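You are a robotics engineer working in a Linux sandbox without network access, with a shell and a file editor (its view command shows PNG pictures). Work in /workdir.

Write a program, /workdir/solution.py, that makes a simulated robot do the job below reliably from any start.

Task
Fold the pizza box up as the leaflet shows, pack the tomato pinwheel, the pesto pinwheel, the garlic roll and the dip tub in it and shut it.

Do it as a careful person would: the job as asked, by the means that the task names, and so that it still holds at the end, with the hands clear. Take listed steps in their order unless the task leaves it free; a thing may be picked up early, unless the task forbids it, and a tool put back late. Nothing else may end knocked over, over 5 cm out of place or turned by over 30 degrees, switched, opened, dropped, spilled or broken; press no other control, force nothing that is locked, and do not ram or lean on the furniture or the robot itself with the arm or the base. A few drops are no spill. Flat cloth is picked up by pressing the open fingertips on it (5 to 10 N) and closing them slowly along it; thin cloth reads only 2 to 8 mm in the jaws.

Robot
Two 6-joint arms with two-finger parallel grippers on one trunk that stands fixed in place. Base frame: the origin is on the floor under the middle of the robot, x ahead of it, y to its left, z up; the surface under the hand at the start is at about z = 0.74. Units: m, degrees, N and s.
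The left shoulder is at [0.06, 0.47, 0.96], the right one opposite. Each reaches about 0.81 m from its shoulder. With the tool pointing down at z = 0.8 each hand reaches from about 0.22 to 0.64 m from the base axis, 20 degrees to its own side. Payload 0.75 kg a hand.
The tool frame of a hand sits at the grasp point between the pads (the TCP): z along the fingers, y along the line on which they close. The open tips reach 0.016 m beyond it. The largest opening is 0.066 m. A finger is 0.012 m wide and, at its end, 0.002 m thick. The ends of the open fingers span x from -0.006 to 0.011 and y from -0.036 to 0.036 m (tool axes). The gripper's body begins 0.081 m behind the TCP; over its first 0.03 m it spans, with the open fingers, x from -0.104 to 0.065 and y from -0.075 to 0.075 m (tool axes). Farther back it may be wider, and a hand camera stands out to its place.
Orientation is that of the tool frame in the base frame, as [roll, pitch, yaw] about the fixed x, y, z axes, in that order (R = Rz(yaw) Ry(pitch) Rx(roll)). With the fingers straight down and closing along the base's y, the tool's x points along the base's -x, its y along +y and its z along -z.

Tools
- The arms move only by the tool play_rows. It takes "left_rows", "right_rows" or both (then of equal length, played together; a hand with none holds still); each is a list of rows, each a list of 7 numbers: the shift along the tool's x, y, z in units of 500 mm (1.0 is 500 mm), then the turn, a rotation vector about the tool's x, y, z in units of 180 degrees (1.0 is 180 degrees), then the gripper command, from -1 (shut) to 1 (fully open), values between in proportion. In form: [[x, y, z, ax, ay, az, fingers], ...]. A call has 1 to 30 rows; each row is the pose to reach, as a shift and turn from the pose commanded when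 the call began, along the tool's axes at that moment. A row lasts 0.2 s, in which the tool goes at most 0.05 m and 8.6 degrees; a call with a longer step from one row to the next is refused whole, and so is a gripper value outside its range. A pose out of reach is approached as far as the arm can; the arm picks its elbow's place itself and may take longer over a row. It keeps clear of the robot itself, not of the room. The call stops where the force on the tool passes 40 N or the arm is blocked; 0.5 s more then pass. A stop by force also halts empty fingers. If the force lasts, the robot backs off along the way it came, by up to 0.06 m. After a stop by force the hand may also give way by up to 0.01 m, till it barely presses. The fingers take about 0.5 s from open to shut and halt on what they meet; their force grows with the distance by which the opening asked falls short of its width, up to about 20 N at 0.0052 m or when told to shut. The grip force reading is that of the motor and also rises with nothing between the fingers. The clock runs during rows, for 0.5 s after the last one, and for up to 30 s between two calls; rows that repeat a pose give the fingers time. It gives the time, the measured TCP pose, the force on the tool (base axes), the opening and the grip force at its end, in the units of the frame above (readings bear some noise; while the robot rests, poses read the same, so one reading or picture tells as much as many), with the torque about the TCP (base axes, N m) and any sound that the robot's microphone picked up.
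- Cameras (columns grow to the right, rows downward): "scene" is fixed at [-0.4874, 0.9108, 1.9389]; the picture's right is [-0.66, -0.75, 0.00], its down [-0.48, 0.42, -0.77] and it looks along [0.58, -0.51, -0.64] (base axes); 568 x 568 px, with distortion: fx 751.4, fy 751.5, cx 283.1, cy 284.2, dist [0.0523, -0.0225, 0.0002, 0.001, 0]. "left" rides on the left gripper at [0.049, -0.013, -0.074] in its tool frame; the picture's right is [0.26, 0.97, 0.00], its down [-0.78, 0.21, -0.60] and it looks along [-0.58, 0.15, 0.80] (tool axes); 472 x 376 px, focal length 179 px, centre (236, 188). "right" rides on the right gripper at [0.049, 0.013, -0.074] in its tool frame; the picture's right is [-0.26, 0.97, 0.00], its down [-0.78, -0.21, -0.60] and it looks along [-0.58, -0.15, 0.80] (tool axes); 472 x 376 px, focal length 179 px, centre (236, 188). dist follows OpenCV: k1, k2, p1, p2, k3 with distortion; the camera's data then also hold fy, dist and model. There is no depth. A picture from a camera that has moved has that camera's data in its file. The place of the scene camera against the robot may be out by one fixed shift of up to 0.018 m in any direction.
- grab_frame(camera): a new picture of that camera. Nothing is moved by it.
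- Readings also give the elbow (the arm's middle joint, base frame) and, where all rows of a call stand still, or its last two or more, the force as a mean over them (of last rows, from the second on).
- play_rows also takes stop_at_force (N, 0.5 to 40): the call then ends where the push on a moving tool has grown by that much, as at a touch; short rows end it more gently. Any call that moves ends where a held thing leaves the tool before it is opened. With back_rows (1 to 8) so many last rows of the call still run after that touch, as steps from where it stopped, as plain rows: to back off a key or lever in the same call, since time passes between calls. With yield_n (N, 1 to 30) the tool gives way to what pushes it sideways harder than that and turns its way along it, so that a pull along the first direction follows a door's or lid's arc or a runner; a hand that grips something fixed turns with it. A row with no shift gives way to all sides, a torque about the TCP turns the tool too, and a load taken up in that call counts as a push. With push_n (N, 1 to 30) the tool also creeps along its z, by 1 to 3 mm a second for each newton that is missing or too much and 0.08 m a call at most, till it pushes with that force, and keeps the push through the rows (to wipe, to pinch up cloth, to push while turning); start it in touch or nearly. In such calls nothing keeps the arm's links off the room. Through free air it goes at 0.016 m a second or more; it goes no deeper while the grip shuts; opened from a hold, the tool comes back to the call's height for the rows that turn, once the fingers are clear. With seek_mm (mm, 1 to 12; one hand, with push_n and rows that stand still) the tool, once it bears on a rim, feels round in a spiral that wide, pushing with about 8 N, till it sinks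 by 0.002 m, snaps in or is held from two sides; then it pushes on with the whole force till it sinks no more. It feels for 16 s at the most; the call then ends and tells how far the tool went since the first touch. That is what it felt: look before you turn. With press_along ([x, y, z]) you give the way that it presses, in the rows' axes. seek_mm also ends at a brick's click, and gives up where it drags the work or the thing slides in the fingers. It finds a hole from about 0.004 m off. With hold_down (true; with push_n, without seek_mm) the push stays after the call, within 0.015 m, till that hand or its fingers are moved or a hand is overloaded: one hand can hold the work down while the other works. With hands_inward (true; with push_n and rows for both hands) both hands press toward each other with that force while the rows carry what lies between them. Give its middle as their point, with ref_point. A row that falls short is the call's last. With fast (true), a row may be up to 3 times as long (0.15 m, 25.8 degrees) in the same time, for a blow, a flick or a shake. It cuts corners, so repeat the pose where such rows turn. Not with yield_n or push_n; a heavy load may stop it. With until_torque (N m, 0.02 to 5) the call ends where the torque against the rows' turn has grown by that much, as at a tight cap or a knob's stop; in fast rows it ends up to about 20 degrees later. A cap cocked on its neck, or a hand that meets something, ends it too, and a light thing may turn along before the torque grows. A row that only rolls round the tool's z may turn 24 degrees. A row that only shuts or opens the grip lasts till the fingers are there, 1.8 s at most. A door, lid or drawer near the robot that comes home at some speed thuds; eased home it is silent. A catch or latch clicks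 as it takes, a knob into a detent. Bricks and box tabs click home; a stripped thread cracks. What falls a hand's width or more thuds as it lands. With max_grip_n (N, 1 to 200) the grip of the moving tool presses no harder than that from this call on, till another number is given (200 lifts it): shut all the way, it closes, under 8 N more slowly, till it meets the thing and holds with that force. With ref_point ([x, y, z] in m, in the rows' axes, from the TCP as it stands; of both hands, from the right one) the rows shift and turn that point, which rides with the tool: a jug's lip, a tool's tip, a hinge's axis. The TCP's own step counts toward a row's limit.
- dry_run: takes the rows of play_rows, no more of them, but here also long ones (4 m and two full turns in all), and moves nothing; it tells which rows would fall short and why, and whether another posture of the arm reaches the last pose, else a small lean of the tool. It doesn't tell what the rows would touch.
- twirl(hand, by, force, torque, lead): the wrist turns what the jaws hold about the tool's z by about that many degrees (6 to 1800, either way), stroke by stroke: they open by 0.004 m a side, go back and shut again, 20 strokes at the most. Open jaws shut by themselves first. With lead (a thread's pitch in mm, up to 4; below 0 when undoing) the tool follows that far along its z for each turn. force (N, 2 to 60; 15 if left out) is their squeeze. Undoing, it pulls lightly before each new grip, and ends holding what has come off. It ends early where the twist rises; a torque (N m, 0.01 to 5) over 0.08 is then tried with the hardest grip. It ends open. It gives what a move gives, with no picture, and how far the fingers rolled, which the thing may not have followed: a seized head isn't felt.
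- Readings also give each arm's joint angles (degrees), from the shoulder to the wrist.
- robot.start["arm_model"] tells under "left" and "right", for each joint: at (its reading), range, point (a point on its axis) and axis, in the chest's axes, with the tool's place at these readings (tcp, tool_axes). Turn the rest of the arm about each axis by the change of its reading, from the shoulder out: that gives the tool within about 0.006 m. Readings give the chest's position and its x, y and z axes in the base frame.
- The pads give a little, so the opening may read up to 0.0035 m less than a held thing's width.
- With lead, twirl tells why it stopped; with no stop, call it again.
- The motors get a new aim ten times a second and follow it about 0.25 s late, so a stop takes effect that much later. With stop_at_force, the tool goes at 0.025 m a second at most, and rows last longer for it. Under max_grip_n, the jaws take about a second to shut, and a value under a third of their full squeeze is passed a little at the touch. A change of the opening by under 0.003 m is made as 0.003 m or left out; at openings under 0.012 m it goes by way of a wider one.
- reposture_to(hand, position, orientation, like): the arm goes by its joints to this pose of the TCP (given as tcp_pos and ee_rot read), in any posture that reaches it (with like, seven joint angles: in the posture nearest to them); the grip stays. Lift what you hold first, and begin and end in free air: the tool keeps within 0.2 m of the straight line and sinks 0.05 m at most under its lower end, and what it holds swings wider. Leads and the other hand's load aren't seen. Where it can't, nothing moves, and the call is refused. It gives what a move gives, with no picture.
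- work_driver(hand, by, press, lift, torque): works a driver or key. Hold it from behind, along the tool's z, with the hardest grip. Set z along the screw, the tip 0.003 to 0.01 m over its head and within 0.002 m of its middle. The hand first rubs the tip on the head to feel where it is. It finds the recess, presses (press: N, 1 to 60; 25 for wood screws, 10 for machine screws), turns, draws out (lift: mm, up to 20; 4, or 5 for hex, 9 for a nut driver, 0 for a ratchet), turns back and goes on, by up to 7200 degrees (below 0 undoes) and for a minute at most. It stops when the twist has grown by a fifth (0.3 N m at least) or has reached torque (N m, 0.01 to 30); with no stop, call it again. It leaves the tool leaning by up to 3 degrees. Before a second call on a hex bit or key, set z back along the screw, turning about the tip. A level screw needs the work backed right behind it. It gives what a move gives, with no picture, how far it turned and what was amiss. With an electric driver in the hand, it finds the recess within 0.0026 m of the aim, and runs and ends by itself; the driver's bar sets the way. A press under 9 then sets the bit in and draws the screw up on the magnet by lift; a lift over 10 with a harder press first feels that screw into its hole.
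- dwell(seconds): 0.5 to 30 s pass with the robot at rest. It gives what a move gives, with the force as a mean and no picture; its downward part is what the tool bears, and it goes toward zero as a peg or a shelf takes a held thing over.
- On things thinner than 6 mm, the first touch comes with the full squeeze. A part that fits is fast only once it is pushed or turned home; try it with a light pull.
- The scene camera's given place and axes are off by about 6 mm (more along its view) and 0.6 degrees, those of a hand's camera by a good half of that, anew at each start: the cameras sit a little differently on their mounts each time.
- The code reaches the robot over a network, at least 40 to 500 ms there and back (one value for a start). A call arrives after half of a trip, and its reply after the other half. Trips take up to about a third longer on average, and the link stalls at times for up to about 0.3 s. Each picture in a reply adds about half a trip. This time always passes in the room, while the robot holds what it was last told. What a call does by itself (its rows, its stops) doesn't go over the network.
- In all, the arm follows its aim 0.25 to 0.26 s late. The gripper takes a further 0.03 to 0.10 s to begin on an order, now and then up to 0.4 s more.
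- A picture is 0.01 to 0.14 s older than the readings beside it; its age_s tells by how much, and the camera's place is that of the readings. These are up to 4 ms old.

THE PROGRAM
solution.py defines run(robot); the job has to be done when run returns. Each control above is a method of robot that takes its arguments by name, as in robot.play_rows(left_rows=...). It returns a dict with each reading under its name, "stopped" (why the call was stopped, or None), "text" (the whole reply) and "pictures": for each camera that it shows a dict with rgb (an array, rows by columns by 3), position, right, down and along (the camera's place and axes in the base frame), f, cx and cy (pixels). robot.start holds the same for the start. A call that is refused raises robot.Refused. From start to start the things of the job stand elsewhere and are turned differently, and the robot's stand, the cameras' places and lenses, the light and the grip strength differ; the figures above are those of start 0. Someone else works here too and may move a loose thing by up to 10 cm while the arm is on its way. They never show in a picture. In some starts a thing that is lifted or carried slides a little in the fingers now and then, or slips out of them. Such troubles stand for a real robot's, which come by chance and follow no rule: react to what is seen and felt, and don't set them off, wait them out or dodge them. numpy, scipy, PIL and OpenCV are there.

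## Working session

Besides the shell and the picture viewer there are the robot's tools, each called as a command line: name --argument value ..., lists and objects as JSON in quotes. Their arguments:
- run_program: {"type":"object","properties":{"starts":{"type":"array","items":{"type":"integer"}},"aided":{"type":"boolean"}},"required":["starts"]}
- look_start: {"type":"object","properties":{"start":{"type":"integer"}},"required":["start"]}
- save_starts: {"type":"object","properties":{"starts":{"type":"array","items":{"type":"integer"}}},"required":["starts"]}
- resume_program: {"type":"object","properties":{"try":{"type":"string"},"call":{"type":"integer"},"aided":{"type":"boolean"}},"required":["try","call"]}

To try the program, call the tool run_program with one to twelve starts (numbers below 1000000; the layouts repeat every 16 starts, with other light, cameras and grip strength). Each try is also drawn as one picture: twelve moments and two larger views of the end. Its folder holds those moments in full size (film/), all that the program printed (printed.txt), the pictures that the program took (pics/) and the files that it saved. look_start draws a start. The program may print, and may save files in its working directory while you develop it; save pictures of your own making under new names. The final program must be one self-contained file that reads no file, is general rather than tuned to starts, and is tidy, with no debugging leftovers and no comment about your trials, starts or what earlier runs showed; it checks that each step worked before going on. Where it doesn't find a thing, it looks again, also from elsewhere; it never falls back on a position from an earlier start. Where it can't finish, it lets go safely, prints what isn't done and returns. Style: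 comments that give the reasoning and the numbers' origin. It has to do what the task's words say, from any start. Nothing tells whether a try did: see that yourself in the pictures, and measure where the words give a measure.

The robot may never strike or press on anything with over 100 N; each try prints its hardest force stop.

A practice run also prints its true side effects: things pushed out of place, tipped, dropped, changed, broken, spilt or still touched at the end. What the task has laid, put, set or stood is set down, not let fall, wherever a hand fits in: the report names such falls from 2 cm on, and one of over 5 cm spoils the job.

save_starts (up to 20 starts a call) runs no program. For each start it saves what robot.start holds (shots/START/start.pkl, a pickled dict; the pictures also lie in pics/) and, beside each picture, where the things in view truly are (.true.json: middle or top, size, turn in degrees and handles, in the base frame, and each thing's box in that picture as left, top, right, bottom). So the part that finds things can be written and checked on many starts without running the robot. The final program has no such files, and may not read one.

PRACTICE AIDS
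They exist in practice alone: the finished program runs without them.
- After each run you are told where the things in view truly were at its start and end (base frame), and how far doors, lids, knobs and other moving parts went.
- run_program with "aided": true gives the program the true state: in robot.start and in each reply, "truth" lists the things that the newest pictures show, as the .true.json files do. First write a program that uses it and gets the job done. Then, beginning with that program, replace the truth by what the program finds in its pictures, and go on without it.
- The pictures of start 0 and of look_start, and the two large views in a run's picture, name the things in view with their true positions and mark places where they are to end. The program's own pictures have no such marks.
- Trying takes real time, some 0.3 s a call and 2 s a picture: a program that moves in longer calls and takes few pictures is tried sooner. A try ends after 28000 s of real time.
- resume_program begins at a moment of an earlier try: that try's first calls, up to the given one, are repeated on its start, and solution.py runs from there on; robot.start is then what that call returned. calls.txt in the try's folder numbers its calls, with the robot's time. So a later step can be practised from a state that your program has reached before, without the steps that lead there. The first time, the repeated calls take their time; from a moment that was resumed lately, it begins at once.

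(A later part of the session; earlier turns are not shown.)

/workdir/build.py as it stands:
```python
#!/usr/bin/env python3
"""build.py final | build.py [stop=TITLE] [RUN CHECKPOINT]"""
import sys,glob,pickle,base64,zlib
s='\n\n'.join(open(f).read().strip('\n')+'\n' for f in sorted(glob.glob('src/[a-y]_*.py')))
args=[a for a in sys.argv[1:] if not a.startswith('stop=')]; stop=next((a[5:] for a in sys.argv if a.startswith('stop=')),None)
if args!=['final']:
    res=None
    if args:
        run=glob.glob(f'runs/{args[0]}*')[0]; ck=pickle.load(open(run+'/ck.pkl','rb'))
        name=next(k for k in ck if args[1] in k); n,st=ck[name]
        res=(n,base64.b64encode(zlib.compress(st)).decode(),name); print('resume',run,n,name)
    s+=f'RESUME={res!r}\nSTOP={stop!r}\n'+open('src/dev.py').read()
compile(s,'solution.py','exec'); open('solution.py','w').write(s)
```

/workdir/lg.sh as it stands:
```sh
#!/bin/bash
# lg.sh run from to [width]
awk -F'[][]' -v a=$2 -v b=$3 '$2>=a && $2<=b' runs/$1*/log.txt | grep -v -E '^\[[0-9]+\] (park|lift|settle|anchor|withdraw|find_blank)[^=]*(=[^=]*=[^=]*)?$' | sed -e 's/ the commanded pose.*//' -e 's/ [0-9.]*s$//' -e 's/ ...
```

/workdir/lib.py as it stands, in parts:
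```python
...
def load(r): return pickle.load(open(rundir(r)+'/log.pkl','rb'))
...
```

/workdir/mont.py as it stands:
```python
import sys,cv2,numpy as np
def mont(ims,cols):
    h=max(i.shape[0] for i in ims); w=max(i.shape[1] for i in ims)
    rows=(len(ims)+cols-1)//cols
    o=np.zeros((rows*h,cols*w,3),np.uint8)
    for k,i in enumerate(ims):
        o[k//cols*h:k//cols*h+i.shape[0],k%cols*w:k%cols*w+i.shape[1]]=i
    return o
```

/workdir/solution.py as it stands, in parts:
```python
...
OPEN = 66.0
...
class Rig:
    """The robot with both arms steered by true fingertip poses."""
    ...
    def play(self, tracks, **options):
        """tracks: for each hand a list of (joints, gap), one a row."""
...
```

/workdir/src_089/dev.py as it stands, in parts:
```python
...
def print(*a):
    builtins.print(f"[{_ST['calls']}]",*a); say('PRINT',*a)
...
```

run_program --starts '[1209,1202,1211,2004,1210,1103]' --aided true

```text
start 1209: the program ran to its end; ended at 918 s after 416 calls; force stops 0; side effects: none; picture: runs/090_start1209/film.png
truly, at the start (base frame, m): pizza box middle [0.394, -0.04, 0.741], turned 166.0 degrees; tomato pinwheel middle [0.487, 0.24, 0.764], turned -57.0 degrees; pizza box inside top [0.393, -0.042, 0.743], turned 166.0 degrees; pesto pinwheel middle [0.543, 0.307, 0.764], turned 73.0 degrees; garlic roll middle [0.607, 0.247, 0.767], turned -87.0 degrees; dip tub middle [0.661, 0.314, 0.767], turned -87.0 degrees; pizza box right side middle [0.29, -0.014, 0.741], turned to -0.0 degrees (shut 90.0, open 0.0); pizza box right back ear middle [0.263, -0.122, 0.741], turned to 0.0 degrees (shut 90.0, open 0.0); pizza box right front ear middle [0.318, 0.095, 0.741], turned to -0.0 degrees (shut 90.0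, open 0.0); pizza box inner wall middle [0.435, 0.123, 0.741], turned to -0.0 degrees (shut 90.0, open 0.0); pizza box back wall middle [0.366, -0.148, 0.741], turned to -0.0 degrees (shut 90.0, open 0.0); pizza box wall top middle [0.428, 0.096, 0.741], turned to -0.0 degrees (shut 90.0, open 0.0); pizza box front wall middle [0.421, 0.068, 0.741], turned to -0.0 degrees (shut 90.0, open 0.0); pizza box right lid wing middle [0.246, -0.231, 0.741], turned to 0.0 degrees (shut 90.0, open 0.0); pizza box left side middle [0.497, -0.066, 0.741], turned to -0.0 degrees (shut 90.0, open 0.0); pizza box lid middle [0.34, -0.251, 0.741], turned to -0.0 degrees (shut 90.0, open 0.0)
truly, at the end (base frame, m): pizza box middle [0.391, -0.017, 0.741], turned -175.0 degrees; pizza box right back ear middle [0.344, -0.103, 0.767], turned to 92.3 degrees (shut 90.0, open 0.0); pizza box back wall middle [0.398, -0.105, 0.767], turned to 87.8 degrees (shut 90.0, open 0.0); serving board middle [0.573, 0.277, 0.746], turned -87.0 degrees; pizza box wall top middle [0.384, 0.066, 0.792], turned to 89.7 degrees (shut 90.0, open 0.0); pizza box front wall middle [0.384, 0.069, 0.767], turned to 89.4 degrees (shut 90.0, open 0.0); pizza box lid flap middle [0.385, 0.058, 0.769], turned to 87.0 degrees (shut 90.0, open 0.0); pizza box right lid wing middle [0.317, -0.027, 0.771], turned to 97.3 degrees (shut 90.0, open 0.0); pizza box right side middle [0.309, -0.024, 0.767], turned to 89.4 degrees (shut 90.0, open 0.0); pizza box lid middle [0.391, -0.024, 0.791], turned to 92.8 degrees (shut 90.0, open 0.0)
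truly, parts that move: pizza box right side turns from 90 (shut) to 0 (open) degrees: -0 at the start, -4.2 to 144.3 on the way, 89.4 at the end; pizza box right back ear turns from 90 (shut) to 0 (open) degrees: 0 at the start, -21.6 to 172 on the way, 92.3 at the end; pizza box right front ear turns from 90 (shut) to 0 (open) degrees: -0 at the start, -21.7 to 155.3 on the way, 89.6 at the end; pizza box inner wall turns from 90 (shut) to 0 (open) degrees: -0 at the start, -0 to 108.8 on the way, 89.4 at the end; pizza box back wall turns from 90 (shut) to 0 (open) degrees: -0 at the start, -1.4 to 90.6 on the way, 87.8 at the end; pizza box wall top turns from 90 (shut) to 0 (open) degrees: -0 at the start, -0 to 98.2 on the way, 89.7 at the end; pizza box front wall turns from 90 (shut) to 0 (open) degrees: -0 at the start, -0 to 90.7 on the way, 89.4 at the end; pizza box right lid wing turns from 90 (shut) to 0 (open) degrees: 0 at the start, 0 to 172 on the way, 97.3 at the end
[416] The box is folded, packed and shut.

start 1202: the program ran to its end; ended at 833 s after 400 calls; force stops 0; side effects: none; picture: runs/090_start1202/film.png
truly, at the start (base frame, m): pizza box middle [0.409, -0.041, 0.741], turned -171.0 degrees; tomato pinwheel middle [0.348, 0.283, 0.764], turned -73.0 degrees; pizza box inside top [0.409, -0.042, 0.743], turned -171.0 degrees; pesto pinwheel middle [0.42, 0.333, 0.764], turned 57.0 degrees; garlic roll middle [0.465, 0.257, 0.767], turned -103.0 degrees; dip tub middle [0.536, 0.307, 0.767], turned -103.0 degrees; serving board middle [0.441, 0.295, 0.746], turned -103.0 degrees; pizza box right side middle [0.303, -0.058, 0.741], turned to 0.0 degrees (shut 90.0, open 0.0); pizza box front wall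 middle [0.391, 0.07, 0.741], turned to -0.0 degrees (shut 90.0, open 0.0); pizza box right front ear middle [0.286, 0.053, 0.741], turned to -0.0 degrees (shut 90.0, open 0.0); pizza box wall top middle [0.386, 0.098, 0.741], turned to -0.0 degrees (shut 90.0, open 0.0); pizza box inner wall middle [0.382, 0.125, 0.741], turned to 0.0 degrees (shut 90.0, open 0.0); pizza box right back ear middle [0.321, -0.167, 0.741], turned to 0.0 degrees (shut 90.0, open 0.0); pizza box back wall middle [0.426, -0.151, 0.741], turned to -0.0 degrees (shut 90.0, open 0.0); pizza box left side middle [0.514, -0.024, 0.741], turned to 0.0 degrees (shut 90.0, open 0.0); pizza box left front ear middle [0.496, 0.087, 0.741], turned to -0.0 degrees (shut 90.0, open 0.0)
truly, at the end (base frame, m): pizza box middle [0.388, -0.027, 0.741], turned -175.0 degrees; serving board middle [0.441, 0.295, 0.746], turned -103.0 degrees; pizza box back wall middle [0.396, -0.114, 0.767], turned to 88.3 degrees (shut 90.0, open 0.0); pizza box wall top middle [0.381, 0.057, 0.792], turned to 89.5 degrees (shut 90.0, open 0.0); pizza box front wall middle [0.38, 0.06, 0.767], turned to 89.4 degrees (shut 90.0, open 0.0); pizza box right side middle [0.307, -0.034, 0.767], turned to 89.4 degrees (shut 90.0, open 0.0); pizza box lid middle [0.389, -0.033, 0.79], turned to 92.5 degrees (shut 90.0, open 0.0)
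truly, parts that move: pizza box right side turns from 90 (shut) to 0 (open) degrees: 0 at the start, -2.6 to 144.5 on the way, 89.4 at the end; pizza box front wall turns from 90 (shut) to 0 (open) degrees: -0 at the start, -0 to 90.8 on the way, 89.4 at the end; pizza box right front ear turns from 90 (shut) to 0 (open) degrees: -0 at the start, -22.3 to 156.3 on the way, 89.6 at the end; pizza box wall top turns from 90 (shut) to 0 (open) degrees: -0 at the start, -0.1 to 97.5 on the way, 89.5 at the end; pizza box inner wall turns from 90 (shut) to 0 (open) degrees: 0 at the start, 0 to 110.9 on the way, 89.7 at the end; pizza box right back ear turns from 90 (shut) to 0 (open) degrees: 0 at the start, -22.2 to 172 on the way, 91.5 at the end; pizza box back wall turns from 90 (shut) to 0 (open) degrees: -0 at the start, -0.8 to 90.6 on the way, 88.3 at the end; pizza box left side turns from 90 (shut) to 0 (open) degrees: 0 at the start, 0 to 139.8 on the way, 89.3 at the end
[400] The box is folded, packed and shut.

start 1211: the program ran to its end; ended at 885 s after 414 calls; force stops 0; side effects: none; picture: runs/090_start1211/film.png
truly, at the start (base frame, m): pizza box middle [0.499, -0.012, 0.741], turned 167.0 degrees; tomato pinwheel middle [0.391, 0.284, 0.764], turned -73.0 degrees; pizza box inside top [0.498, -0.014, 0.743], turned 167.0 degrees; pesto pinwheel middle [0.464, 0.333, 0.764], turned 57.0 degrees; garlic roll middle [0.508, 0.257, 0.767], turned -103.0 degrees; dip tub middle [0.579, 0.307, 0.767], turned -103.0 degrees; pizza box right back ear middle [0.371, -0.098, 0.741], turned to 0.0 degrees (shut 90.0, open 0.0); pizza box right side middle [0.395, 0.011, 0.741], turned to 0.0 degrees (shut 90.0, open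 0.0); pizza box back wall middle [0.474, -0.121, 0.741], turned to -0.0 degrees (shut 90.0, open 0.0); pizza box right lid wing middle [0.356, -0.207, 0.741], turned to 0.0 degrees (shut 90.0, open 0.0); pizza box right front ear middle [0.419, 0.121, 0.741], turned to -0.0 degrees (shut 90.0, open 0.0); pizza box lid middle [0.451, -0.225, 0.741], turned to 0.0 degrees (shut 90.0, open 0.0); pizza box front wall middle [0.523, 0.097, 0.741], turned to -0.0 degrees (shut 90.0, open 0.0); serving board middle [0.484, 0.296, 0.746], turned -103.0 degrees; pizza box wall top middle [0.529, 0.125, 0.741], turned to -0.0 degrees (shut 90.0, open 0.0); pizza box left back ear middle [0.579, -0.144, 0.741], turned to 0.0 degrees (shut 90.0, open 0.0)
truly, at the end (base frame, m): pizza box middle [0.391, -0.022, 0.741], turned -175.0 degrees; serving board middle [0.484, 0.296, 0.746], turned -103.0 degrees; pizza box back wall middle [0.399, -0.109, 0.767], turned to 87.7 degrees (shut 90.0, open 0.0); pizza box wall top middle [0.383, 0.061, 0.791], turned to 91.0 degrees (shut 90.0, open 0.0); pizza box front wall middle [0.383, 0.064, 0.767], turned to 89.4 degrees (shut 90.0, open 0.0); pizza box lid flap middle [0.384, 0.053, 0.772], turned to 87.8 degrees (shut 90.0, open 0.0); pizza box right side middle [0.309, -0.029, 0.767], turned to 89.4 degrees (shut 90.0, open 0.0); pizza box lid middle [0.391, -0.029, 0.792], turned to 91.8 degrees (shut 90.0, open 0.0)
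truly, parts that move: pizza box right back ear turns from 90 (shut) to 0 (open) degrees: 0 at the start, -20.2 to 172 on the way, 91.6 at the end; pizza box right side turns from 90 (shut) to 0 (open) degrees: 0 at the start, -4.6 to 144.1 on the way, 89.4 at the end; pizza box back wall turns from 90 (shut) to 0 (open) degrees: -0 at the start, -1.9 to 90.6 on the way, 87.7 at the end; pizza box right lid wing turns from 90 (shut) to 0 (open) degrees: 0 at the start, 0 to 172 on the way, 89.2 at the end; pizza box right front ear turns from 90 (shut) to 0 (open) degrees: -0 at the start, -20.2 to 155.4 on the way, 89.6 at the end; pizza box lid turns from 90 (shut) to 0 (open) degrees: 0 at the start, -1.9 to 91.8 on the way, 91.8 at the end; pizza box front wall turns from 90 (shut) to 0 (open) degrees: -0 at the start, -0 to 91.2 on the way, 89.4 at the end; pizza box wall top turns from 90 (shut) to 0 (open) degrees: -0 at the start, -0 to 97.7 on the way, 91 at the end
[414] The box is folded, packed and shut.

start 2004: the program ran to its end; ended at 1008 s after 431 calls; force stops 1, the hardest at 42 N; side effects: none; picture: runs/090_start2004/film.png
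truly, at the start (base frame, m): pizza box middle [0.476, -0.06, 0.741], turned -162.0 degrees; tomato pinwheel middle [0.427, 0.258, 0.764], turned -46.0 degrees; pizza box inside top [0.477, -0.062, 0.743], turned -162.0 degrees; pesto pinwheel middle [0.47, 0.335, 0.764], turned 84.0 degrees; garlic roll middle [0.543, 0.287, 0.767], turned -76.0 degrees; dip tub middle [0.584, 0.363, 0.767], turned -76.0 degrees; serving board middle [0.505, 0.31, 0.746], turned -76.0 degrees; pizza box right front ear middle [0.34, 0.013, 0.741], turned to -0.0 degrees (shut 90.0, open 0.0); pizza box right side middle [0.375, -0.094, 0.741], turned to 0.0 degrees (shut 90.0, open 0.0); pizza box front wall middle [0.441, 0.046, 0.741], turned to -0.0 degrees (shut 90.0, open 0.0); pizza box wall top middle [0.432, 0.073, 0.741], turned to -0.0 degrees (shut 90.0, open 0.0); pizza box inner wall middle [0.424, 0.099, 0.741], turned to 0.0 degrees (shut 90.0, open 0.0); pizza box right back ear middle [0.409, -0.199, 0.741], turned to 0.0 degrees (shut 90.0, open 0.0); pizza box left front ear middle [0.542, 0.08, 0.741], turned to -0.0 degrees (shut 90.0, open 0.0); pizza box back wall middle [0.511, -0.167, 0.741], turned to -0.0 degrees (shut 90.0, open 0.0); pizza box left side middle [0.577, -0.027, 0.741], turned to 0.0 degrees (shut 90.0, open 0.0)
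truly, at the end (base frame, m): pizza box middle [0.391, -0.03, 0.741], turned -177.0 degrees; serving board middle [0.505, 0.31, 0.746], turned -76.0 degrees; pizza box back wall middle [0.396, -0.117, 0.767], turned to 87.6 degrees (shut 90.0, open 0.0); pizza box wall top middle [0.386, 0.054, 0.792], turned to 86.1 degrees (shut 90.0, open 0.0); pizza box front wall middle [0.386, 0.057, 0.767], turned to 89.4 degrees (shut 90.0, open 0.0); pizza box right side middle [0.309, -0.035, 0.767], turned to 89.4 degrees (shut 90.0, open 0.0); pizza box lid middle [0.391, -0.037, 0.791], turned to 92.9 degrees (shut 90.0, open 0.0)
truly, parts that move: pizza box right front ear turns from 90 (shut) to 0 (open) degrees: -0 at the start, -22.4 to 156.5 on the way, 89.6 at the end; pizza box right side turns from 90 (shut) to 0 (open) degrees: 0 at the start, -1.6 to 144.6 on the way, 89.4 at the end; pizza box front wall turns from 90 (shut) to 0 (open) degrees: -0 at the start, -0 to 91.2 on the way, 89.4 at the end; pizza box wall top turns from 90 (shut) to 0 (open) degrees: -0 at the start, -0 to 97.3 on the way, 86.1 at the end; pizza box inner wall turns from 90 (shut) to 0 (open) degrees: 0 at the start, 0 to 115.6 on the way, 93.1 at the end; pizza box right back ear turns from 90 (shut) to 0 (open) degrees: 0 at the start, -22.4 to 172 on the way, 90.6 at the end; pizza box left front ear turns from 90 (shut) to 0 (open) degrees: -0 at the start, -11.9 to 148.2 on the way, 89.6 at the end; pizza box back wall turns from 90 (shut) to 0 (open) degrees: -0 at the start, -1.5 to 90.6 on the way, 87.6 at the end
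[232] floating the lid: stopped in row 12 (right hand): the force on the tool passed its limit at 42 N (the readings are from after the stop); the commanded pose is now the measured one
[431] The box is folded, packed and shut.

start 1210: the program ran to its end; ended at 905 s after 411 calls; force stops 0; side effects: none; picture: runs/090_start1210/film.png
truly, at the start (base frame, m): pizza box middle [0.412, -0.052, 0.741], turned -162.0 degrees; tomato pinwheel middle [0.396, 0.335, 0.764], turned -83.0 degrees; pizza box inside top [0.412, -0.053, 0.743], turned -162.0 degrees; pesto pinwheel middle [0.476, 0.371, 0.764], turned 47.0 degrees; garlic roll middle [0.507, 0.289, 0.767], turned -113.0 degrees; dip tub middle [0.585, 0.325, 0.767], turned -113.0 degrees; pizza box front wall middle [0.378, 0.055, 0.741], turned to -0.0 degrees (shut 90.0, open 0.0); pizza box right side middle [0.31, -0.084, 0.741], turned to 0.0 degrees (shut 90.0, open 0.0); pizza box right front ear middle [0.276, 0.023, 0.741], turned to -0.0 degrees (shut 90.0, open 0.0); pizza box wall top middle [0.369, 0.082, 0.741], turned to -0.0 degrees (shut 90.0, open 0.0); serving board middle [0.49, 0.33, 0.746], turned -113.0 degrees; pizza box inner wall middle [0.361, 0.108, 0.741], turned to 0.0 degrees (shut 90.0, open 0.0); pizza box left side middle [0.513, -0.019, 0.741], turned to 0.0 degrees (shut 90.0, open 0.0); pizza box left front ear middle [0.479, 0.088, 0.741], turned to -0.0 degrees (shut 90.0, open 0.0); pizza box back wall middle [0.446, -0.158, 0.741], turned to -0.0 degrees (shut 90.0, open 0.0); pizza box right back ear middle [0.344, -0.19, 0.741], turned to 0.0 degrees (shut 90.0, open 0.0)
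truly, at the end (base frame, m): pizza box middle [0.399, -0.022, 0.741], turned -175.0 degrees; serving board middle [0.49, 0.33, 0.746], turned -113.0 degrees; pizza box back wall middle [0.407, -0.109, 0.767], turned to 87.7 degrees (shut 90.0, open 0.0); pizza box wall top middle [0.391, 0.061, 0.791], turned to 91.0 degrees (shut 90.0, open 0.0); pizza box front wall middle [0.391, 0.065, 0.767], turned to 89.4 degrees (shut 90.0, open 0.0); pizza box right lid wing middle [0.325, -0.033, 0.772], turned to 97.2 degrees (shut 90.0, open 0.0); pizza box lid flap middle [0.392, 0.053, 0.77], turned to 86.9 degrees (shut 90.0, open 0.0); pizza box right side middle [0.318, -0.029, 0.767], turned to 89.4 degrees (shut 90.0, open 0.0); pizza box lid middle [0.4, -0.029, 0.791], turned to 92.8 degrees (shut 90.0, open 0.0)
truly, parts that move: pizza box front wall turns from 90 (shut) to 0 (open) degrees: -0 at the start, -0 to 91.3 on the way, 89.4 at the end; pizza box right side turns from 90 (shut) to 0 (open) degrees: 0 at the start, -3.5 to 141 on the way, 89.4 at the end; pizza box right front ear turns from 90 (shut) to 0 (open) degrees: -0 at the start, -13 to 155.4 on the way, 89.6 at the end; pizza box wall top turns from 90 (shut) to 0 (open) degrees: -0 at the start, -0 to 97.6 on the way, 91 at the end; pizza box inner wall turns from 90 (shut) to 0 (open) degrees: 0 at the start, 0 to 110 on the way, 88.2 at the end; pizza box left side turns from 90 (shut) to 0 (open) degrees: 0 at the start, 0 to 141.4 on the way, 89.4 at the end; pizza box left front ear turns from 90 (shut) to 0 (open) degrees: -0 at the start, -14 to 145.5 on the way, 89.6 at the end; pizza box back wall turns from 90 (shut) to 0 (open) degrees: -0 at the start, -0.9 to 90.6 on the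 way, 87.7 at the end
[411] The box is folded, packed and shut.

start 1103: the program ran to its end; ended at 63 s after 20 calls; force stops 0; side effects: none; picture: runs/090_start1103/film.png
truly, at the start (base frame, m): pizza box middle [0.462, -0.059, 0.741], turned 172.0 degrees; tomato pinwheel middle [0.397, 0.281, 0.764], turned -74.0 degrees; pizza box inside top [0.461, -0.06, 0.743], turned 172.0 degrees; pesto pinwheel middle [0.471, 0.328, 0.764], turned 56.0 degrees; garlic roll middle [0.513, 0.251, 0.767], turned -104.0 degrees; dip tub middle [0.585, 0.299, 0.767], turned -104.0 degrees; serving board middle [0.49, 0.29, 0.746], turned -104.0 degrees; pizza box right side middle [0.356, -0.044, 0.741], turned to 0.0 degrees (shut 90.0, open 0.0); pizza box right front ear middle [0.371, 0.067, 0.741], turned to -0.0 degrees (shut 90.0, open 0.0); pizza box right back ear middle [0.341, -0.155, 0.741], turned to 0.0 degrees (shut 90.0, open 0.0); pizza box front wall middle [0.476, 0.052, 0.741], turned to -0.0 degrees (shut 90.0, open 0.0); pizza box wall top middle [0.48, 0.08, 0.741], turned to -0.0 degrees (shut 90.0, open 0.0); pizza box inner wall middle [0.484, 0.108, 0.741], turned to 0.0 degrees (shut 90.0, open 0.0); pizza box back wall middle [0.447, -0.169, 0.741], turned to -0.0 degrees (shut 90.0, open 0.0); pizza box right lid wing middle [0.337, -0.265, 0.741], turned to 0.0 degrees (shut 90.0, open 0.0); pizza box left side middle [0.567, -0.073, 0.741], turned to 0.0 degrees (shut 90.0, open 0.0)
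truly, at the end (base frame, m): pizza box middle [0.462, -0.059, 0.741], turned 172.0 degrees; tomato pinwheel middle [0.397, 0.281, 0.764], turned -74.0 degrees; pizza box inside top [0.461, -0.06, 0.743], turned 172.0 degrees; pesto pinwheel middle [0.471, 0.328, 0.764], turned 56.0 degrees; garlic roll middle [0.513, 0.251, 0.767], turned -104.0 degrees; dip tub middle [0.585, 0.299, 0.767], turned -104.0 degrees; serving board middle [0.49, 0.29, 0.746], turned -104.0 degrees; pizza box inner wall middle [0.484, 0.108, 0.741], turned to 0.0 degrees (shut 90.0, open 0.0); pizza box right front ear middle [0.371, 0.067, 0.741], turned to -0.0 degrees (shut 90.0, open 0.0); pizza box wall top middle [0.48, 0.08, 0.741], turned to -0.0 degrees (shut 90.0, open 0.0); pizza box left lid wing middle [0.528, -0.291, 0.741], turned to 0.0 degrees (shut 90.0, open 0.0); pizza box front wall middle [0.476, 0.052, 0.741], turned to -0.0 degrees (shut 90.0, open 0.0); pizza box lid flap middle [0.419, -0.376, 0.741], turned to 0.0 degrees (shut 90.0, open 0.0); pizza box lid middle [0.433, -0.275, 0.741], turned to 0.0 degrees (shut 90.0, open 0.0)
truly, parts that move: pizza box right side turns from 90 (shut) to 0 (open) degrees: 0 at the start, 0 to 0 on the way, 0 at the end; pizza box right front ear turns from 90 (shut) to 0 (open) degrees: -0 at the start, -0 to -0 on the way, -0 at the end; pizza box right back ear turns from 90 (shut) to 0 (open) degrees: 0 at the start, 0 to 0 on the way, 0 at the end; pizza box front wall turns from 90 (shut) to 0 (open) degrees: -0 at the start, -0 to -0 on the way, -0 at the end; pizza box wall top turns from 90 (shut) to 0 (open) degrees: -0 at the start, -0 to -0 on the way, -0 at the end; pizza box inner wall turns from 90 (shut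) to 0 (open) degrees: 0 at the start, 0 to 0 on the way, 0 at the end; pizza box back wall turns from 90 (shut) to 0 (open) degrees: -0 at the start, -0 to -0 on the way, -0 at the end; pizza box right lid wing turns from 90 (shut) to 0 (open) degrees: 0 at the start, 0 to 0 on the way, 0 at the end
[4] finding the blank: stopped in row 30 (right hand): the arm was blocked; the commanded pose is now the measured one
[8] finding the blank: stopped in row 30 (right hand): the arm was blocked; the commanded pose is now the measured one
[12] finding the blank: stopped in row 30 (right hand): the arm was blocked; the commanded pose is now the measured one
[16] finding the blank: stopped in row 30 (right hand): the arm was blocked; the commanded pose is now the measured one
[20] Not done: finding the blank, the far side, the near side, the near back ear, the far back ear, the near front ear, the far front ear, raising the front wall, locking the front wall, floating the lid, the near wing, the far wing, the flap, packing the tomato pinwheel, packing the pesto pinwheel, packing the garlic roll, packing the dip tub, shutting the lid
```

```bash
cd /workdir && cat runs/090_start1103/log.txt | cut -c1-200 | head -12; cat > t30.py <<'E'
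from lib import *
L=load('090_start1103')
for e in L[:9]:
    print(e['call'],e['fn'],e.get('right_joint angles'),e.get('right_tcp_pos'),e.get('right_force'),'goal',e['arm']['right'][0])
E
python3 t30.py; ./lg.sh 090_start2004 218 240 200
```

```text
[1] anchor<withdraw pizza=[462,-59,741,-8] tomat=[397,281,764,0] pesto=[471,328,764,0] garli=[513,251,767,0] dipt=[585,299,767,0] 
[2] withdraw<find_blank l1 w=66.0 F=3  
[3] anchor<withdraw  
[4] park<withdraw r30 w=66.0 F=11  !! stopped in row 30 (right hand): the arm was blocked; the commanded pose is now the measured one ['stopped in row 30 (right hand): the arm was blocked; the command
[4] PRINT finding the blank: stopped in row 30 (right hand): the arm was blocked; the commanded pose is now the measured one
[5] anchor<withdraw  
[6] withdraw l1 w=66.0 F=4  
[7] anchor<withdraw  
[8] park<withdraw r30 w=66.0 F=3  !! stopped in row 30 (right hand): the arm was blocked; the commanded pose is now the measured one ['stopped in row 30 (right hand): the arm was blocked; the commande
[8] PRINT finding the blank: stopped in row 30 (right hand): the arm was blocked; the commanded pose is now the measured one
[9] anchor<withdraw  
[10] withdraw l1 w=66.0 F=1  
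1 reposture_to [63.9, 50.4, 0.0, 10.7, 0.0, 120.8, 63.9] [0.291, 0.0016, 1.0509] [-0.4, -0.7, -0.9] goal [ 63.9  50.   11.    0.1 120.7  63.9]
2 play_rows [63.9, 50.4, 0.0, 10.7, 0.0, 120.8, 63.9] [0.291, 0.0016, 1.0508] [0.2, -1.2, -1.1] goal [ 63.9  50.   11.    0.1 120.7  63.9]
3 reposture_to [25.2, 53.1, 0.0, 1.0, 13.0, 127.0, 0.7] [0.5087, -0.2196, 1.0717] [-3.9, -1.8, 0.3] goal [  3.2 -30.6 145.8  17.5  48.2 -46.6]
4 play_rows [15.8, 51.8, 0.0, 1.9, 17.2, 126.6, -11.9] [0.5371, -0.286, 1.0829] [-7.5, -2.3, -7.2] goal [  3.2 -30.6 145.8  17.5  48.2 -46.6]
5 reposture_to [15.8, 51.8, 0.0, 1.9, 17.2, 126.6, -11.9] [0.5371, -0.286, 1.0828] [-7.7, -2.5, -7.0] goal [ 15.8  42.6  20.5  15.5 117.6 -14.9]
6 play_rows [15.8, 51.7, 0.0, 2.0, 17.2, 126.6, -11.9] [0.5371, -0.2859, 1.0827] [-6.4, -2.0, -6.3] goal [ 15.8  42.6  20.5  15.5 117.6 -14.9]
7 reposture_to [11.6, 48.6, 0.0, 1.8, 21.0, 126.7, -15.1] [0.5375, -0.3138, 1.1137] [7.4, 2.7, 6.7] goal [  3.2 -30.6 145.8  17.5  48.2 -46.6]
8 play_rows [10.7, 48.4, 0.0, 1.6, 21.4, 126.8, -15.4] [0.5385, -0.32, 1.1166] [2.6, 1.5, 1.6] goal [  3.2 -30.6 145.8  17.5  48.2 -46.6]
9 reposture_to [10.7, 48.4, 0.0, 1.5, 21.4, 126.8, -15.4] [0.5385, -0.32, 1.1166] [2.9, 1.4, 1.9] goal [ 10.7  38.8  20.9  19.2 117.6 -19.4]
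[218] carry<lock_front r8 w=1.9 F=4 pizza=[419,-32,744,0] 
[219] let_go<lock_front r10 w=25.9 F=5  
[220] == done locking the front wall t 535.0 front=89 top=92 inner=88 far=90 ffe=90 fbe=94 near=89 nfe=90 nbe=94
[221] pinch<grip_front l12 w=38.1 F=12  
[224]    survey est [422.2 -26.8  -0.2] err [1.2 3.2 0.8] fbe=90/94 nbe=90/94
[225] pinch<grip_front l12 w=8.6 F=7  
[226] carry<float_lid l14 w=8.6 F=10 pizza=[436,50,742,-4] 
[227] float_lid r16 w=65.9 F=7  
[230]    survey est [437.   55.   -3.5] err [1.  3.  0.5] fbe=90/94 nbe=90/94
[231] pitch<float_lid l4 w=8.6 F=9 pizza=[435,53,751,-4] 
[232] get_under<float_lid r12 w=65.3 F=5  !! stopped in row 12 (right hand): the force on the tool passed its limit at 42 N (the readings are from after the stop);
[232] PRINT floating the lid: stopped in row 12 (right hand): the force on the tool passed its limit at 42 N (the readings are from after the stop);
[234] withdraw l14 w=28.5 F=5 pizza=[435,56,742,-4] 
[239] pinch<grip_front l21 w=37.4 F=9  
```

View /workdir/runs/090_start1103/film.png

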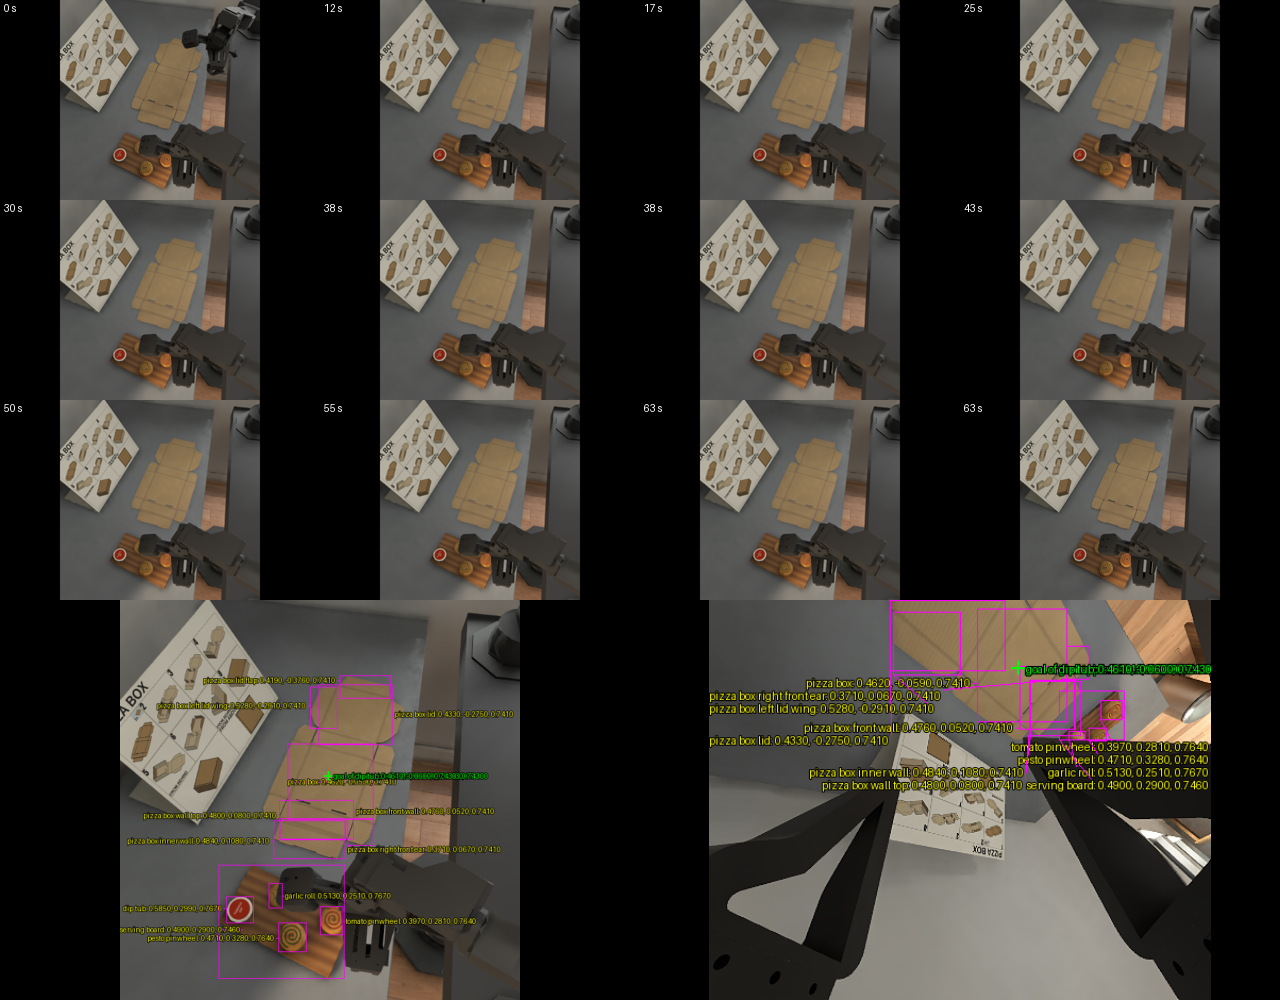

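```bash
cd /workdir && cat > t30.py <<'E'
from lib import *
for r in ('078_start1103','080_start1103','081_start1103','082_start1103','090_start1103'):
    print(r)
    try: L=load(r)
    except Exception as e: print(e); continue
    for e in L[:6]:
        print('  ',e['call'],e['fn'],e.get('time'),e.get('right_joint angles'),e.get('right_tcp_pos'),'goal',e['arm']['right'][0],{k:v for k,v in e.items() if not k.startswith(('left','right','chest')) and k not in('x','arm','truth','pictures','call','fn','time','C','jpg') and v})
E
python3 t30.py; head -8 runs/090_start1103/calls.txt | cut -c1-400; head -8 runs/082_start1103/calls.txt | cut -c1-400; python3 - <<'E'
import pickle,glob,numpy as np
Q=[]
for f in sorted(glob.glob('/workdir/shots/*/start.pkl')):
    s=pickle.load(open(f,'rb')); Q.append((s['right_joint angles'][3],s['left_joint angles'][3],f.split('/')[-2],s['right_joint angles'][5]))
print(len(Q)); print(sorted(Q)[:12]); print(sorted(Q,key=lambda q:q[1])[:5])
print(s['arm_model']['right'])
E
```

```text
078_start1103
   1 reposture_to 0.8 [63.9, 50.4, 0.0, 10.7, 0.0, 120.8, 63.9] [0.291, 0.0016, 1.0509] goal [ 63.9  50.   11.    0.1 120.7  63.9] {}
   2 play_rows 1.6 [63.9, 50.4, 0.0, 10.7, 0.0, 120.8, 63.9] [0.291, 0.0016, 1.0508] goal [ 63.9  50.   11.    0.1 120.7  63.9] {}
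   3 reposture_to 2.5 [63.9, 50.3, 0.0, 11.0, 0.0, 120.7, 63.9] [0.291, 0.0015, 1.0506] goal [ 15.2 -20.2 123.6  -1.   66.7   5.5] {}
   4 play_rows 9.6 [36.1, 50.8, 0.0, 1.1, -1.1, 127.1, 30.1] [0.4738, -0.1719, 1.0888] goal [ 15.2 -20.2 123.6  -1.   66.7   5.5] {'stopped': 'stopped in row 30 (right hand): the arm was blocked; the commanded pose is now the measured one', 'stops so far': 1, 'stopped in row 30 (right hand)': 'the arm was blocked; the commanded pose is now the measured one'}
   5 reposture_to 10.4 [36.1, 50.8, 0.0, 1.1, -1.1, 127.1, 30.1] [0.4738, -0.1719, 1.0888] goal [ 36.1  40.7  21.6  -1.  116.6  30.4] {'stops so far': 1}
   6 play_rows 11.1 [36.1, 50.8, 0.0, 1.1, -1.1, 127.1, 30.1] [0.4738, -0.1719, 1.0887] goal [ 36.1  40.7  21.6  -1.  116.6  30.4] {'stops so far': 1}
080_start1103
   1 reposture_to 0.8 [63.9, 50.4, 0.0, 10.7, 0.0, 120.8, 63.9] [0.291, 0.0015, 1.051] goal [ 63.9  43.   25.    0.1 113.7  63.9] {}
   2 play_rows 1.5 [63.9, 50.4, 0.0, 10.7, 0.0, 120.8, 63.9] [0.291, 0.0015, 1.0509] goal [ 63.9  43.   25.    0.1 113.7  63.9] {}
   3 reposture_to 2.6 [63.9, 53.1, 0.0, 2.1, 0.1, 125.5, 63.9] [0.2884, -0.0031, 1.0633] goal [ 63.9  43.2  25.    0.  113.6  63.9] {}
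   4 play_rows 3.3 [63.9, 53.6, 0.0, 1.8, 0.2, 125.7, 63.9] [0.288, -0.0026, 1.0605] goal [ 63.9  43.2  25.    0.  113.6  63.9] {}
   5 play_rows 10.3 [34.6, 51.8, 0.0, 1.0, -1.5, 127.1, 27.4] [0.4838, -0.1828, 1.0802] goal [ 15.2 -20.2 123.6  -1.   66.7   5.5] {'stopped': 'stopped in row 29 (right hand): the arm was blocked; the commanded pose is now the measured one', 'stops so far': 1, 'stopped in row 29 (right hand)': 'the arm was blocked; the commanded pose is now the measured one'}
   6 reposture_to 11.0 [34.6, 51.8, 0.0, 1.0, -1.5, 127.1, 27.4] [0.4838, -0.1827, 1.0801] goal [ 34.6  39.9  25.   -1.4 114.9  27.8] {'stops so far': 1}
081_start1103
   1 reposture_to 0.8 [63.9, 50.4, 0.0, 10.7, 0.0, 120.8, 63.9] [0.291, 0.0015, 1.051] goal [ 63.9  30.5  50.    0.1 101.2  63.9] {}
   2 play_rows 1.5 [63.9, 50.4, 0.0, 10.7, 0.0, 120.8, 63.9] [0.291, 0.0015, 1.0509] goal [ 63.9  30.5  50.    0.1 101.2  63.9] {}
   3 reposture_to 3.0 [63.9, 53.9, 0.0, 1.2, 0.0, 126.7, 63.9] [0.2876, -0.0053, 1.0606] goal [ 63.9  30.8  50.   -0.  101.2  63.9] {}
   4 play_rows 3.8 [63.9, 53.9, 0.0, 1.2, 0.0, 126.7, 63.9] [0.2876, -0.0054, 1.0604] goal [ 63.9  30.8  50.   -0.  101.2  63.9] {}
   5 play_rows 9.3 [34.2, 53.9, 0.0, 1.0, -1.2, 127.1, 27.5] [0.4889, -0.183, 1.0612] goal [ 15.2 -20.2 123.6  -1.   66.7   5.5] {'stopped': 'stopped in row 22 (right hand): the arm was blocked; the commanded pose is now the measured one', 'stops so far': 1, 'stopped in row 22 (right hand)': 'the arm was blocked; the commanded pose is now the measured one'}
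   6 reposture_to 10.1 [34.2, 53.9, 0.0, 1.0, -1.2, 127.1, 27.5] [0.4889, -0.183, 1.0611] goal [ 34.2  29.5  50.   -1.1 102.5  27.8] {'stops so far': 1}
082_start1103
   1 reposture_to 0.8 [63.9, 50.4, 0.0, 10.7, 0.0, 120.8, 63.9] [0.291, 0.0015, 1.051] goal [ 63.9  50.   11.    0.1 120.7  63.9] {}
   2 play_rows 1.5 [63.9, 50.4, 0.0, 10.7, 0.0, 120.8, 63.9] [0.291, 0.0015, 1.0509] goal [ 63.9  50.   11.    0.1 120.7  63.9] {}
   3 reposture_to 4.5 [15.0, -20.1, 0.0, 123.2, -1.0, 67.0, 5.3] [0.3305, -0.4005, 0.9974] goal [ 15.2 -20.2 123.6  -1.   66.7   5.5] {}
   4 play_rows 5.2 [14.9, -20.2, 0.0, 123.4, -1.0, 67.0, 5.1] [0.33, -0.4014, 0.9968] goal [ 15.  -20.2 123.3  -0.9  66.9   5.3] {}
   5 play_rows 6.8 [14.9, -20.2, 0.0, 123.4, -0.9, 67.0, 5.1] [0.33, -0.4014, 0.997] goal [ 15.  -20.2 123.3  -0.9  66.9   5.3] {}
   6 play_rows 7.6 [14.9, -20.2, 0.0, 123.4, -0.9, 67.0, 5.1] [0.3299, -0.4013, 0.997] goal [ 15.2 -20.2 123.6  -1.   66.7   5.5] {}
090_start1103
   1 reposture_to 0.8 [63.9, 50.4, 0.0, 10.7, 0.0, 120.8, 63.9] [0.291, 0.0016, 1.0509] goal [ 63.9  50.   11.    0.1 120.7  63.9] {}
   2 play_rows 1.6 [63.9, 50.4, 0.0, 10.7, 0.0, 120.8, 63.9] [0.291, 0.0016, 1.0508] goal [ 63.9  50.   11.    0.1 120.7  63.9] {}
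   3 reposture_to 5.0 [25.2, 53.1, 0.0, 1.0, 13.0, 127.0, 0.7] [0.5087, -0.2196, 1.0717] goal [  3.2 -30.6 145.8  17.5  48.2 -46.6] {}
   4 play_rows 12.4 [15.8, 51.8, 0.0, 1.9, 17.2, 126.6, -11.9] [0.5371, -0.286, 1.0829] goal [  3.2 -30.6 145.8  17.5  48.2 -46.6] {'stopped': 'stopped in row 30 (right hand): the arm was blocked; the commanded pose is now the measured one', 'stops so far': 1, 'stopped in row 30 (right hand)': 'the arm was blocked; the commanded pose is now the measured one'}
   5 reposture_to 13.2 [15.8, 51.8, 0.0, 1.9, 17.2, 126.6, -11.9] [0.5371, -0.286, 1.0828] goal [ 15.8  42.6  20.5  15.5 117.6 -14.9] {'stops so far': 1}
   6 play_rows 13.9 [15.8, 51.7, 0.0, 2.0, 17.2, 126.6, -11.9] [0.5371, -0.2859, 1.0827] goal [ 15.8  42.6  20.5  15.5 117.6 -14.9] {'stops so far': 1}
1 0.8 s reposture_to
2 1.6 s play_rows
3 5.0 s reposture_to
4 12.4 s play_rows
5 13.2 s reposture_to
6 13.9 s play_rows
7 17.5 s reposture_to
8 25.0 s play_rows
1 0.8 s reposture_to
2 1.5 s play_rows
3 4.5 s reposture_to
4 5.2 s play_rows
5 6.8 s play_rows
6 7.6 s play_rows
7 7.7 s grab_frame
8 11.2 s play_rows
36
[(20.9, 87.1, '2004', 115.5), (28.3, 100.3, '2011', 109.9), (32.8, 85.6, '12', 109.7), (33.8, 89.7, '2005', 107.1), (38.0, 105.2, '2010', 101.2), (38.1, 113.1, '2007', 98.6), (38.7, 113.9, '10', 101.4), (38.8, 102.8, '2018', 101.3), (40.7, 110.7, '0', 97.6), (40.8, 103.6, '2019', 97.8), (42.6, 100.7, '7', 97.1), (43.2, 91.7, '13', 106.5)]
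[(49.6, 83.8, '2009', 104.2), (45.9, 84.1, '11', 98.0), (32.8, 85.6, '12', 109.7), (54.3, 85.9, '6', 95.9), (20.9, 87.1, '2004', 115.5)]
{'at': [54.19, 27.8, 0.0, 58.27, 0.0, 94.76, 54.12], 'range': [[-175.0, 175.0], [-104.0, 70.0], [0.0, 0.0], [2.0, 178.0], [-175.0, 175.0], [-105.0, 126.0], [-175.0, 175.0]], 'point': [[0.06, -0.47, -0.0481], [0.06, -0.47, 0.0], [0.06, -0.47, 0.0], [0.1727, -0.3138, 0.2376], [0.2894, -0.152, 0.2513], [0.3478, -0.0711, 0.2581], [0.3469, -0.0723, 0.1534]], 'axis': [[0.0, 0.0, 1.0], [-0.811, 0.585, 0.0], [0.0, 0.0, 0.0], [-0.811, 0.585, 0.0], [0.5837, 0.8091, 0.0684], [-0.811, 0.585, 0.0], [-0.0086, -0.0119, -0.9999]], 'slides': [False, False, False, False, False, False, False], 'tcp': [0.3461, -0.0734, 0.0584], 'tool_axes': [[-1.0, -0.0005, 0.0078], [-0.0006, 0.9999, -0.0119], [-0.0078, -0.0119, -0.9999]]}
```

```bash
cd /workdir && python3 build.py final && cat >> solution.py <<'E'

def run(robot):
    np.set_printoptions(precision=1, suppress=True, linewidth=220)
    rig=Rig(robot); arm=rig.arm['right']
    def J(tag): print(tag, rig.reply['right_joint angles'], rig.reply['right_tcp_pos'])
    def by_joints(q1,q2,n):
        a=np.delete(rig.reply['right_joint angles'],2)*1.0
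        arm.goal=a
        b=a.copy(); b[1],b[2]=q1,q2; b[4]=a[4]-(b[1]+b[2]-a[1]-a[2])
        try: rig.play({'right':[(a+(b-a)*k/n,OPEN) for k in range(1,n+1)]})
        except Trouble as e: print(e)
    J('start')
    by_joints(50.4,32,6); J('A escape')
    for n,dq1 in ((6,0),(12,0),(3,0),(6,6),(12,6)):
        by_joints(53,11.3,6); J(' straight')
        by_joints(45,11.3,3); J(' up')
        by_joints(53,3,3); J(' wrong')
        by_joints(53+dq1,32,n); J(f'escape {n} {dq1}')
E
```

```text
(no output)
```

run_program --starts '[1103]' --aided true

```text
start 1103: the program ran to its end; ended at 36 s after 23 calls; force stops 0; side effects: none; picture: runs/091_start1103/film.png
truly, at the start (base frame, m): pizza box middle [0.462, -0.059, 0.741], turned 172.0 degrees; tomato pinwheel middle [0.397, 0.281, 0.764], turned -74.0 degrees; pizza box inside top [0.461, -0.06, 0.743], turned 172.0 degrees; pesto pinwheel middle [0.471, 0.328, 0.764], turned 56.0 degrees; garlic roll middle [0.513, 0.251, 0.767], turned -104.0 degrees; dip tub middle [0.585, 0.299, 0.767], turned -104.0 degrees; serving board middle [0.49, 0.29, 0.746], turned -104.0 degrees; pizza box right side middle [0.356, -0.044, 0.741], turned to 0.0 degrees (shut 90.0, open 0.0); pizza box right front ear middle [0.371, 0.067, 0.741], turned to -0.0 degrees (shut 90.0, open 0.0); pizza box right back ear middle [0.341, -0.155, 0.741], turned to 0.0 degrees (shut 90.0, open 0.0); pizza box front wall middle [0.476, 0.052, 0.741], turned to -0.0 degrees (shut 90.0, open 0.0); pizza box wall top middle [0.48, 0.08, 0.741], turned to -0.0 degrees (shut 90.0, open 0.0); pizza box inner wall middle [0.484, 0.108, 0.741], turned to 0.0 degrees (shut 90.0, open 0.0); pizza box back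 wall middle [0.447, -0.169, 0.741], turned to -0.0 degrees (shut 90.0, open 0.0); pizza box right lid wing middle [0.337, -0.265, 0.741], turned to 0.0 degrees (shut 90.0, open 0.0); pizza box left side middle [0.567, -0.073, 0.741], turned to 0.0 degrees (shut 90.0, open 0.0)
truly, at the end (base frame, m): pizza box middle [0.462, -0.059, 0.741], turned 172.0 degrees; tomato pinwheel middle [0.397, 0.281, 0.764], turned -74.0 degrees; pizza box inside top [0.461, -0.06, 0.743], turned 172.0 degrees; pesto pinwheel middle [0.471, 0.328, 0.764], turned 56.0 degrees; garlic roll middle [0.513, 0.251, 0.767], turned -104.0 degrees; dip tub middle [0.585, 0.299, 0.767], turned -104.0 degrees; pizza box right front ear middle [0.371, 0.067, 0.741], turned to -0.0 degrees (shut 90.0, open 0.0); pizza box right side middle [0.356, -0.044, 0.741], turned to 0.0 degrees (shut 90.0, open 0.0); pizza box front wall middle [0.476, 0.052, 0.741], turned to -0.0 degrees (shut 90.0, open 0.0); pizza box wall top middle [0.48, 0.08, 0.741], turned to -0.0 degrees (shut 90.0, open 0.0); pizza box inner wall middle [0.484, 0.108, 0.741], turned to 0.0 degrees (shut 90.0, open 0.0); pizza box right back ear middle [0.341, -0.155, 0.741], turned to 0.0 degrees (shut 90.0, open 0.0); pizza box back wall middle [0.447, -0.169, 0.741], turned to -0.0 degrees (shut 90.0, open 0.0); pizza box left front ear middle [0.582, 0.039, 0.741], turned to -0.0 degrees (shut 90.0, open 0.0); pizza box left side middle [0.567, -0.073, 0.741], turned to 0.0 degrees (shut 90.0, open 0.0); serving board middle [0.49, 0.29, 0.746], turned -104.0 degrees
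truly, parts that move: pizza box right side turns from 90 (shut) to 0 (open) degrees: 0 at the start, 0 to 0 on the way, 0 at the end; pizza box right front ear turns from 90 (shut) to 0 (open) degrees: -0 at the start, -0 to -0 on the way, -0 at the end; pizza box right back ear turns from 90 (shut) to 0 (open) degrees: 0 at the start, 0 to 0 on the way, 0 at the end; pizza box front wall turns from 90 (shut) to 0 (open) degrees: -0 at the start, -0 to -0 on the way, -0 at the end; pizza box wall top turns from 90 (shut) to 0 (open) degrees: -0 at the start, -0 to -0 on the way, -0 at the end; pizza box inner wall turns from 90 (shut) to 0 (open) degrees: 0 at the start, 0 to 0 on the way, 0 at the end; pizza box back wall turns from 90 (shut) to 0 (open) degrees: -0 at the start, -0 to -0 on the way, -0 at the end; pizza box right lid wing turns from 90 (shut) to 0 (open) degrees: 0 at the start, 0 to 0 on the way, 0 at the end
start [63.9, 50.0, 0.0, 11.0, 0.1, 120.7, 63.9] [0.2905, 0.0013, 1.0533]
A escape [64.0, 51.2, 0.0, 30.7, 0.0, 99.9, 63.8] [0.3068, 0.0349, 0.9439]
 straight [63.9, 51.4, 0.0, 19.2, 0.1, 113.0, 63.8] [0.2981, 0.0172, 1.0007]
 up [63.9, 44.1, 0.0, 12.3, 0.1, 126.1, 63.8] [0.2765, -0.0274, 1.1006]
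 wrong [63.9, 44.3, 0.0, 21.0, 0.0, 117.4, 63.8] [0.2863, -0.0072, 1.0592]
escape 6 0 [64.0, 53.1, 0.0, 32.0, -0.1, 97.6, 63.9] [0.3075, 0.0379, 0.9185]
 straight [64.0, 51.4, 0.0, 15.2, -0.2, 116.4, 63.9] [0.2958, 0.0119, 1.0205]
 up [64.0, 42.3, 0.0, 16.3, -0.2, 123.9, 63.9] [0.2767, -0.027, 1.0987]
 wrong [64.0, 45.0, 0.0, 21.8, -0.2, 116.8, 63.9] [0.2872, -0.0053, 1.0488]
escape 12 0 [64.0, 53.2, 0.0, 31.9, 0.0, 98.7, 63.8] [0.3062, 0.0345, 0.9183]
 straight [64.0, 49.3, 0.0, 18.2, 0.2, 115.9, 63.9] [0.2926, 0.0081, 1.0262]
 up [63.9, 44.1, 0.0, 12.2, 0.2, 126.1, 63.9] [0.2765, -0.0273, 1.1009]
 wrong [63.9, 44.6, 0.0, 19.3, 0.2, 118.0, 63.9] [0.2866, -0.0067, 1.0639]
escape 3 0 [63.9, 53.1, 0.0, 31.8, 0.1, 97.2, 63.8] [0.3094, 0.0398, 0.9198]
 straight [63.7, 52.1, 0.0, 13.6, 0.2, 116.5, 63.8] [0.2984, 0.0133, 1.0215]
 up [63.7, 40.6, 0.0, 19.5, 0.2, 121.4, 63.8] [0.279, -0.0258, 1.0988]
 wrong [63.5, 43.3, 0.0, 22.6, 0.3, 115.6, 63.7] [0.2902, -0.0063, 1.0607]
escape 6 6 [63.5, 59.0, 0.0, 31.7, 0.2, 91.1, 63.6] [0.319, 0.051, 0.8606]
right hand out of reach, approached as far as the arm can
 straight [63.4, 52.9, 0.0, 11.9, 0.2, 116.1, 63.7] [0.3028, 0.0166, 1.0215]
 up [63.3, 44.3, 0.0, 11.1, 0.2, 124.4, 63.5] [0.2844, -0.0232, 1.1034]
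 wrong [63.1, 44.1, 0.0, 20.7, 0.3, 114.9, 63.4] [0.2962, -0.0022, 1.0619]
escape 12 6 [63.2, 58.9, 0.0, 32.2, 0.3, 89.0, 63.3] [0.324, 0.0549, 0.8585]
```

```bash
cd /workdir && python3 build.py final && cat >> solution.py <<'E'

def run(robot):
    np.set_printoptions(precision=1, suppress=True, linewidth=220)
    rig=Rig(robot); arm=rig.arm['right']
    def J(tag): print(tag, rig.reply['right_joint angles'], rig.reply['right_tcp_pos'])
    def by_joints(q1,q2,n):
        a=np.delete(rig.reply['right_joint angles'],2)*1.0
        arm.goal=a
        b=a.copy(); b[1],b[2]=q1,q2; b[4]=a[4]-(b[1]+b[2]-a[1]-a[2])
        try: rig.play({'right':[(a+(b-a)*k/n,OPEN) for k in range(1,n+1)]})
        except Trouble as e: print(e)
    J('start')
    for n,dq1 in ((8,0),(8,0),(8,6),(8,6)):
        q1=rig.reply['right_joint angles'][1]
        by_joints(q1+dq1,32,n); J(f'escape {n} {dq1}')
        if rig.reply['right_joint angles'][3]>24: break
E
```

```text
(no output)
```

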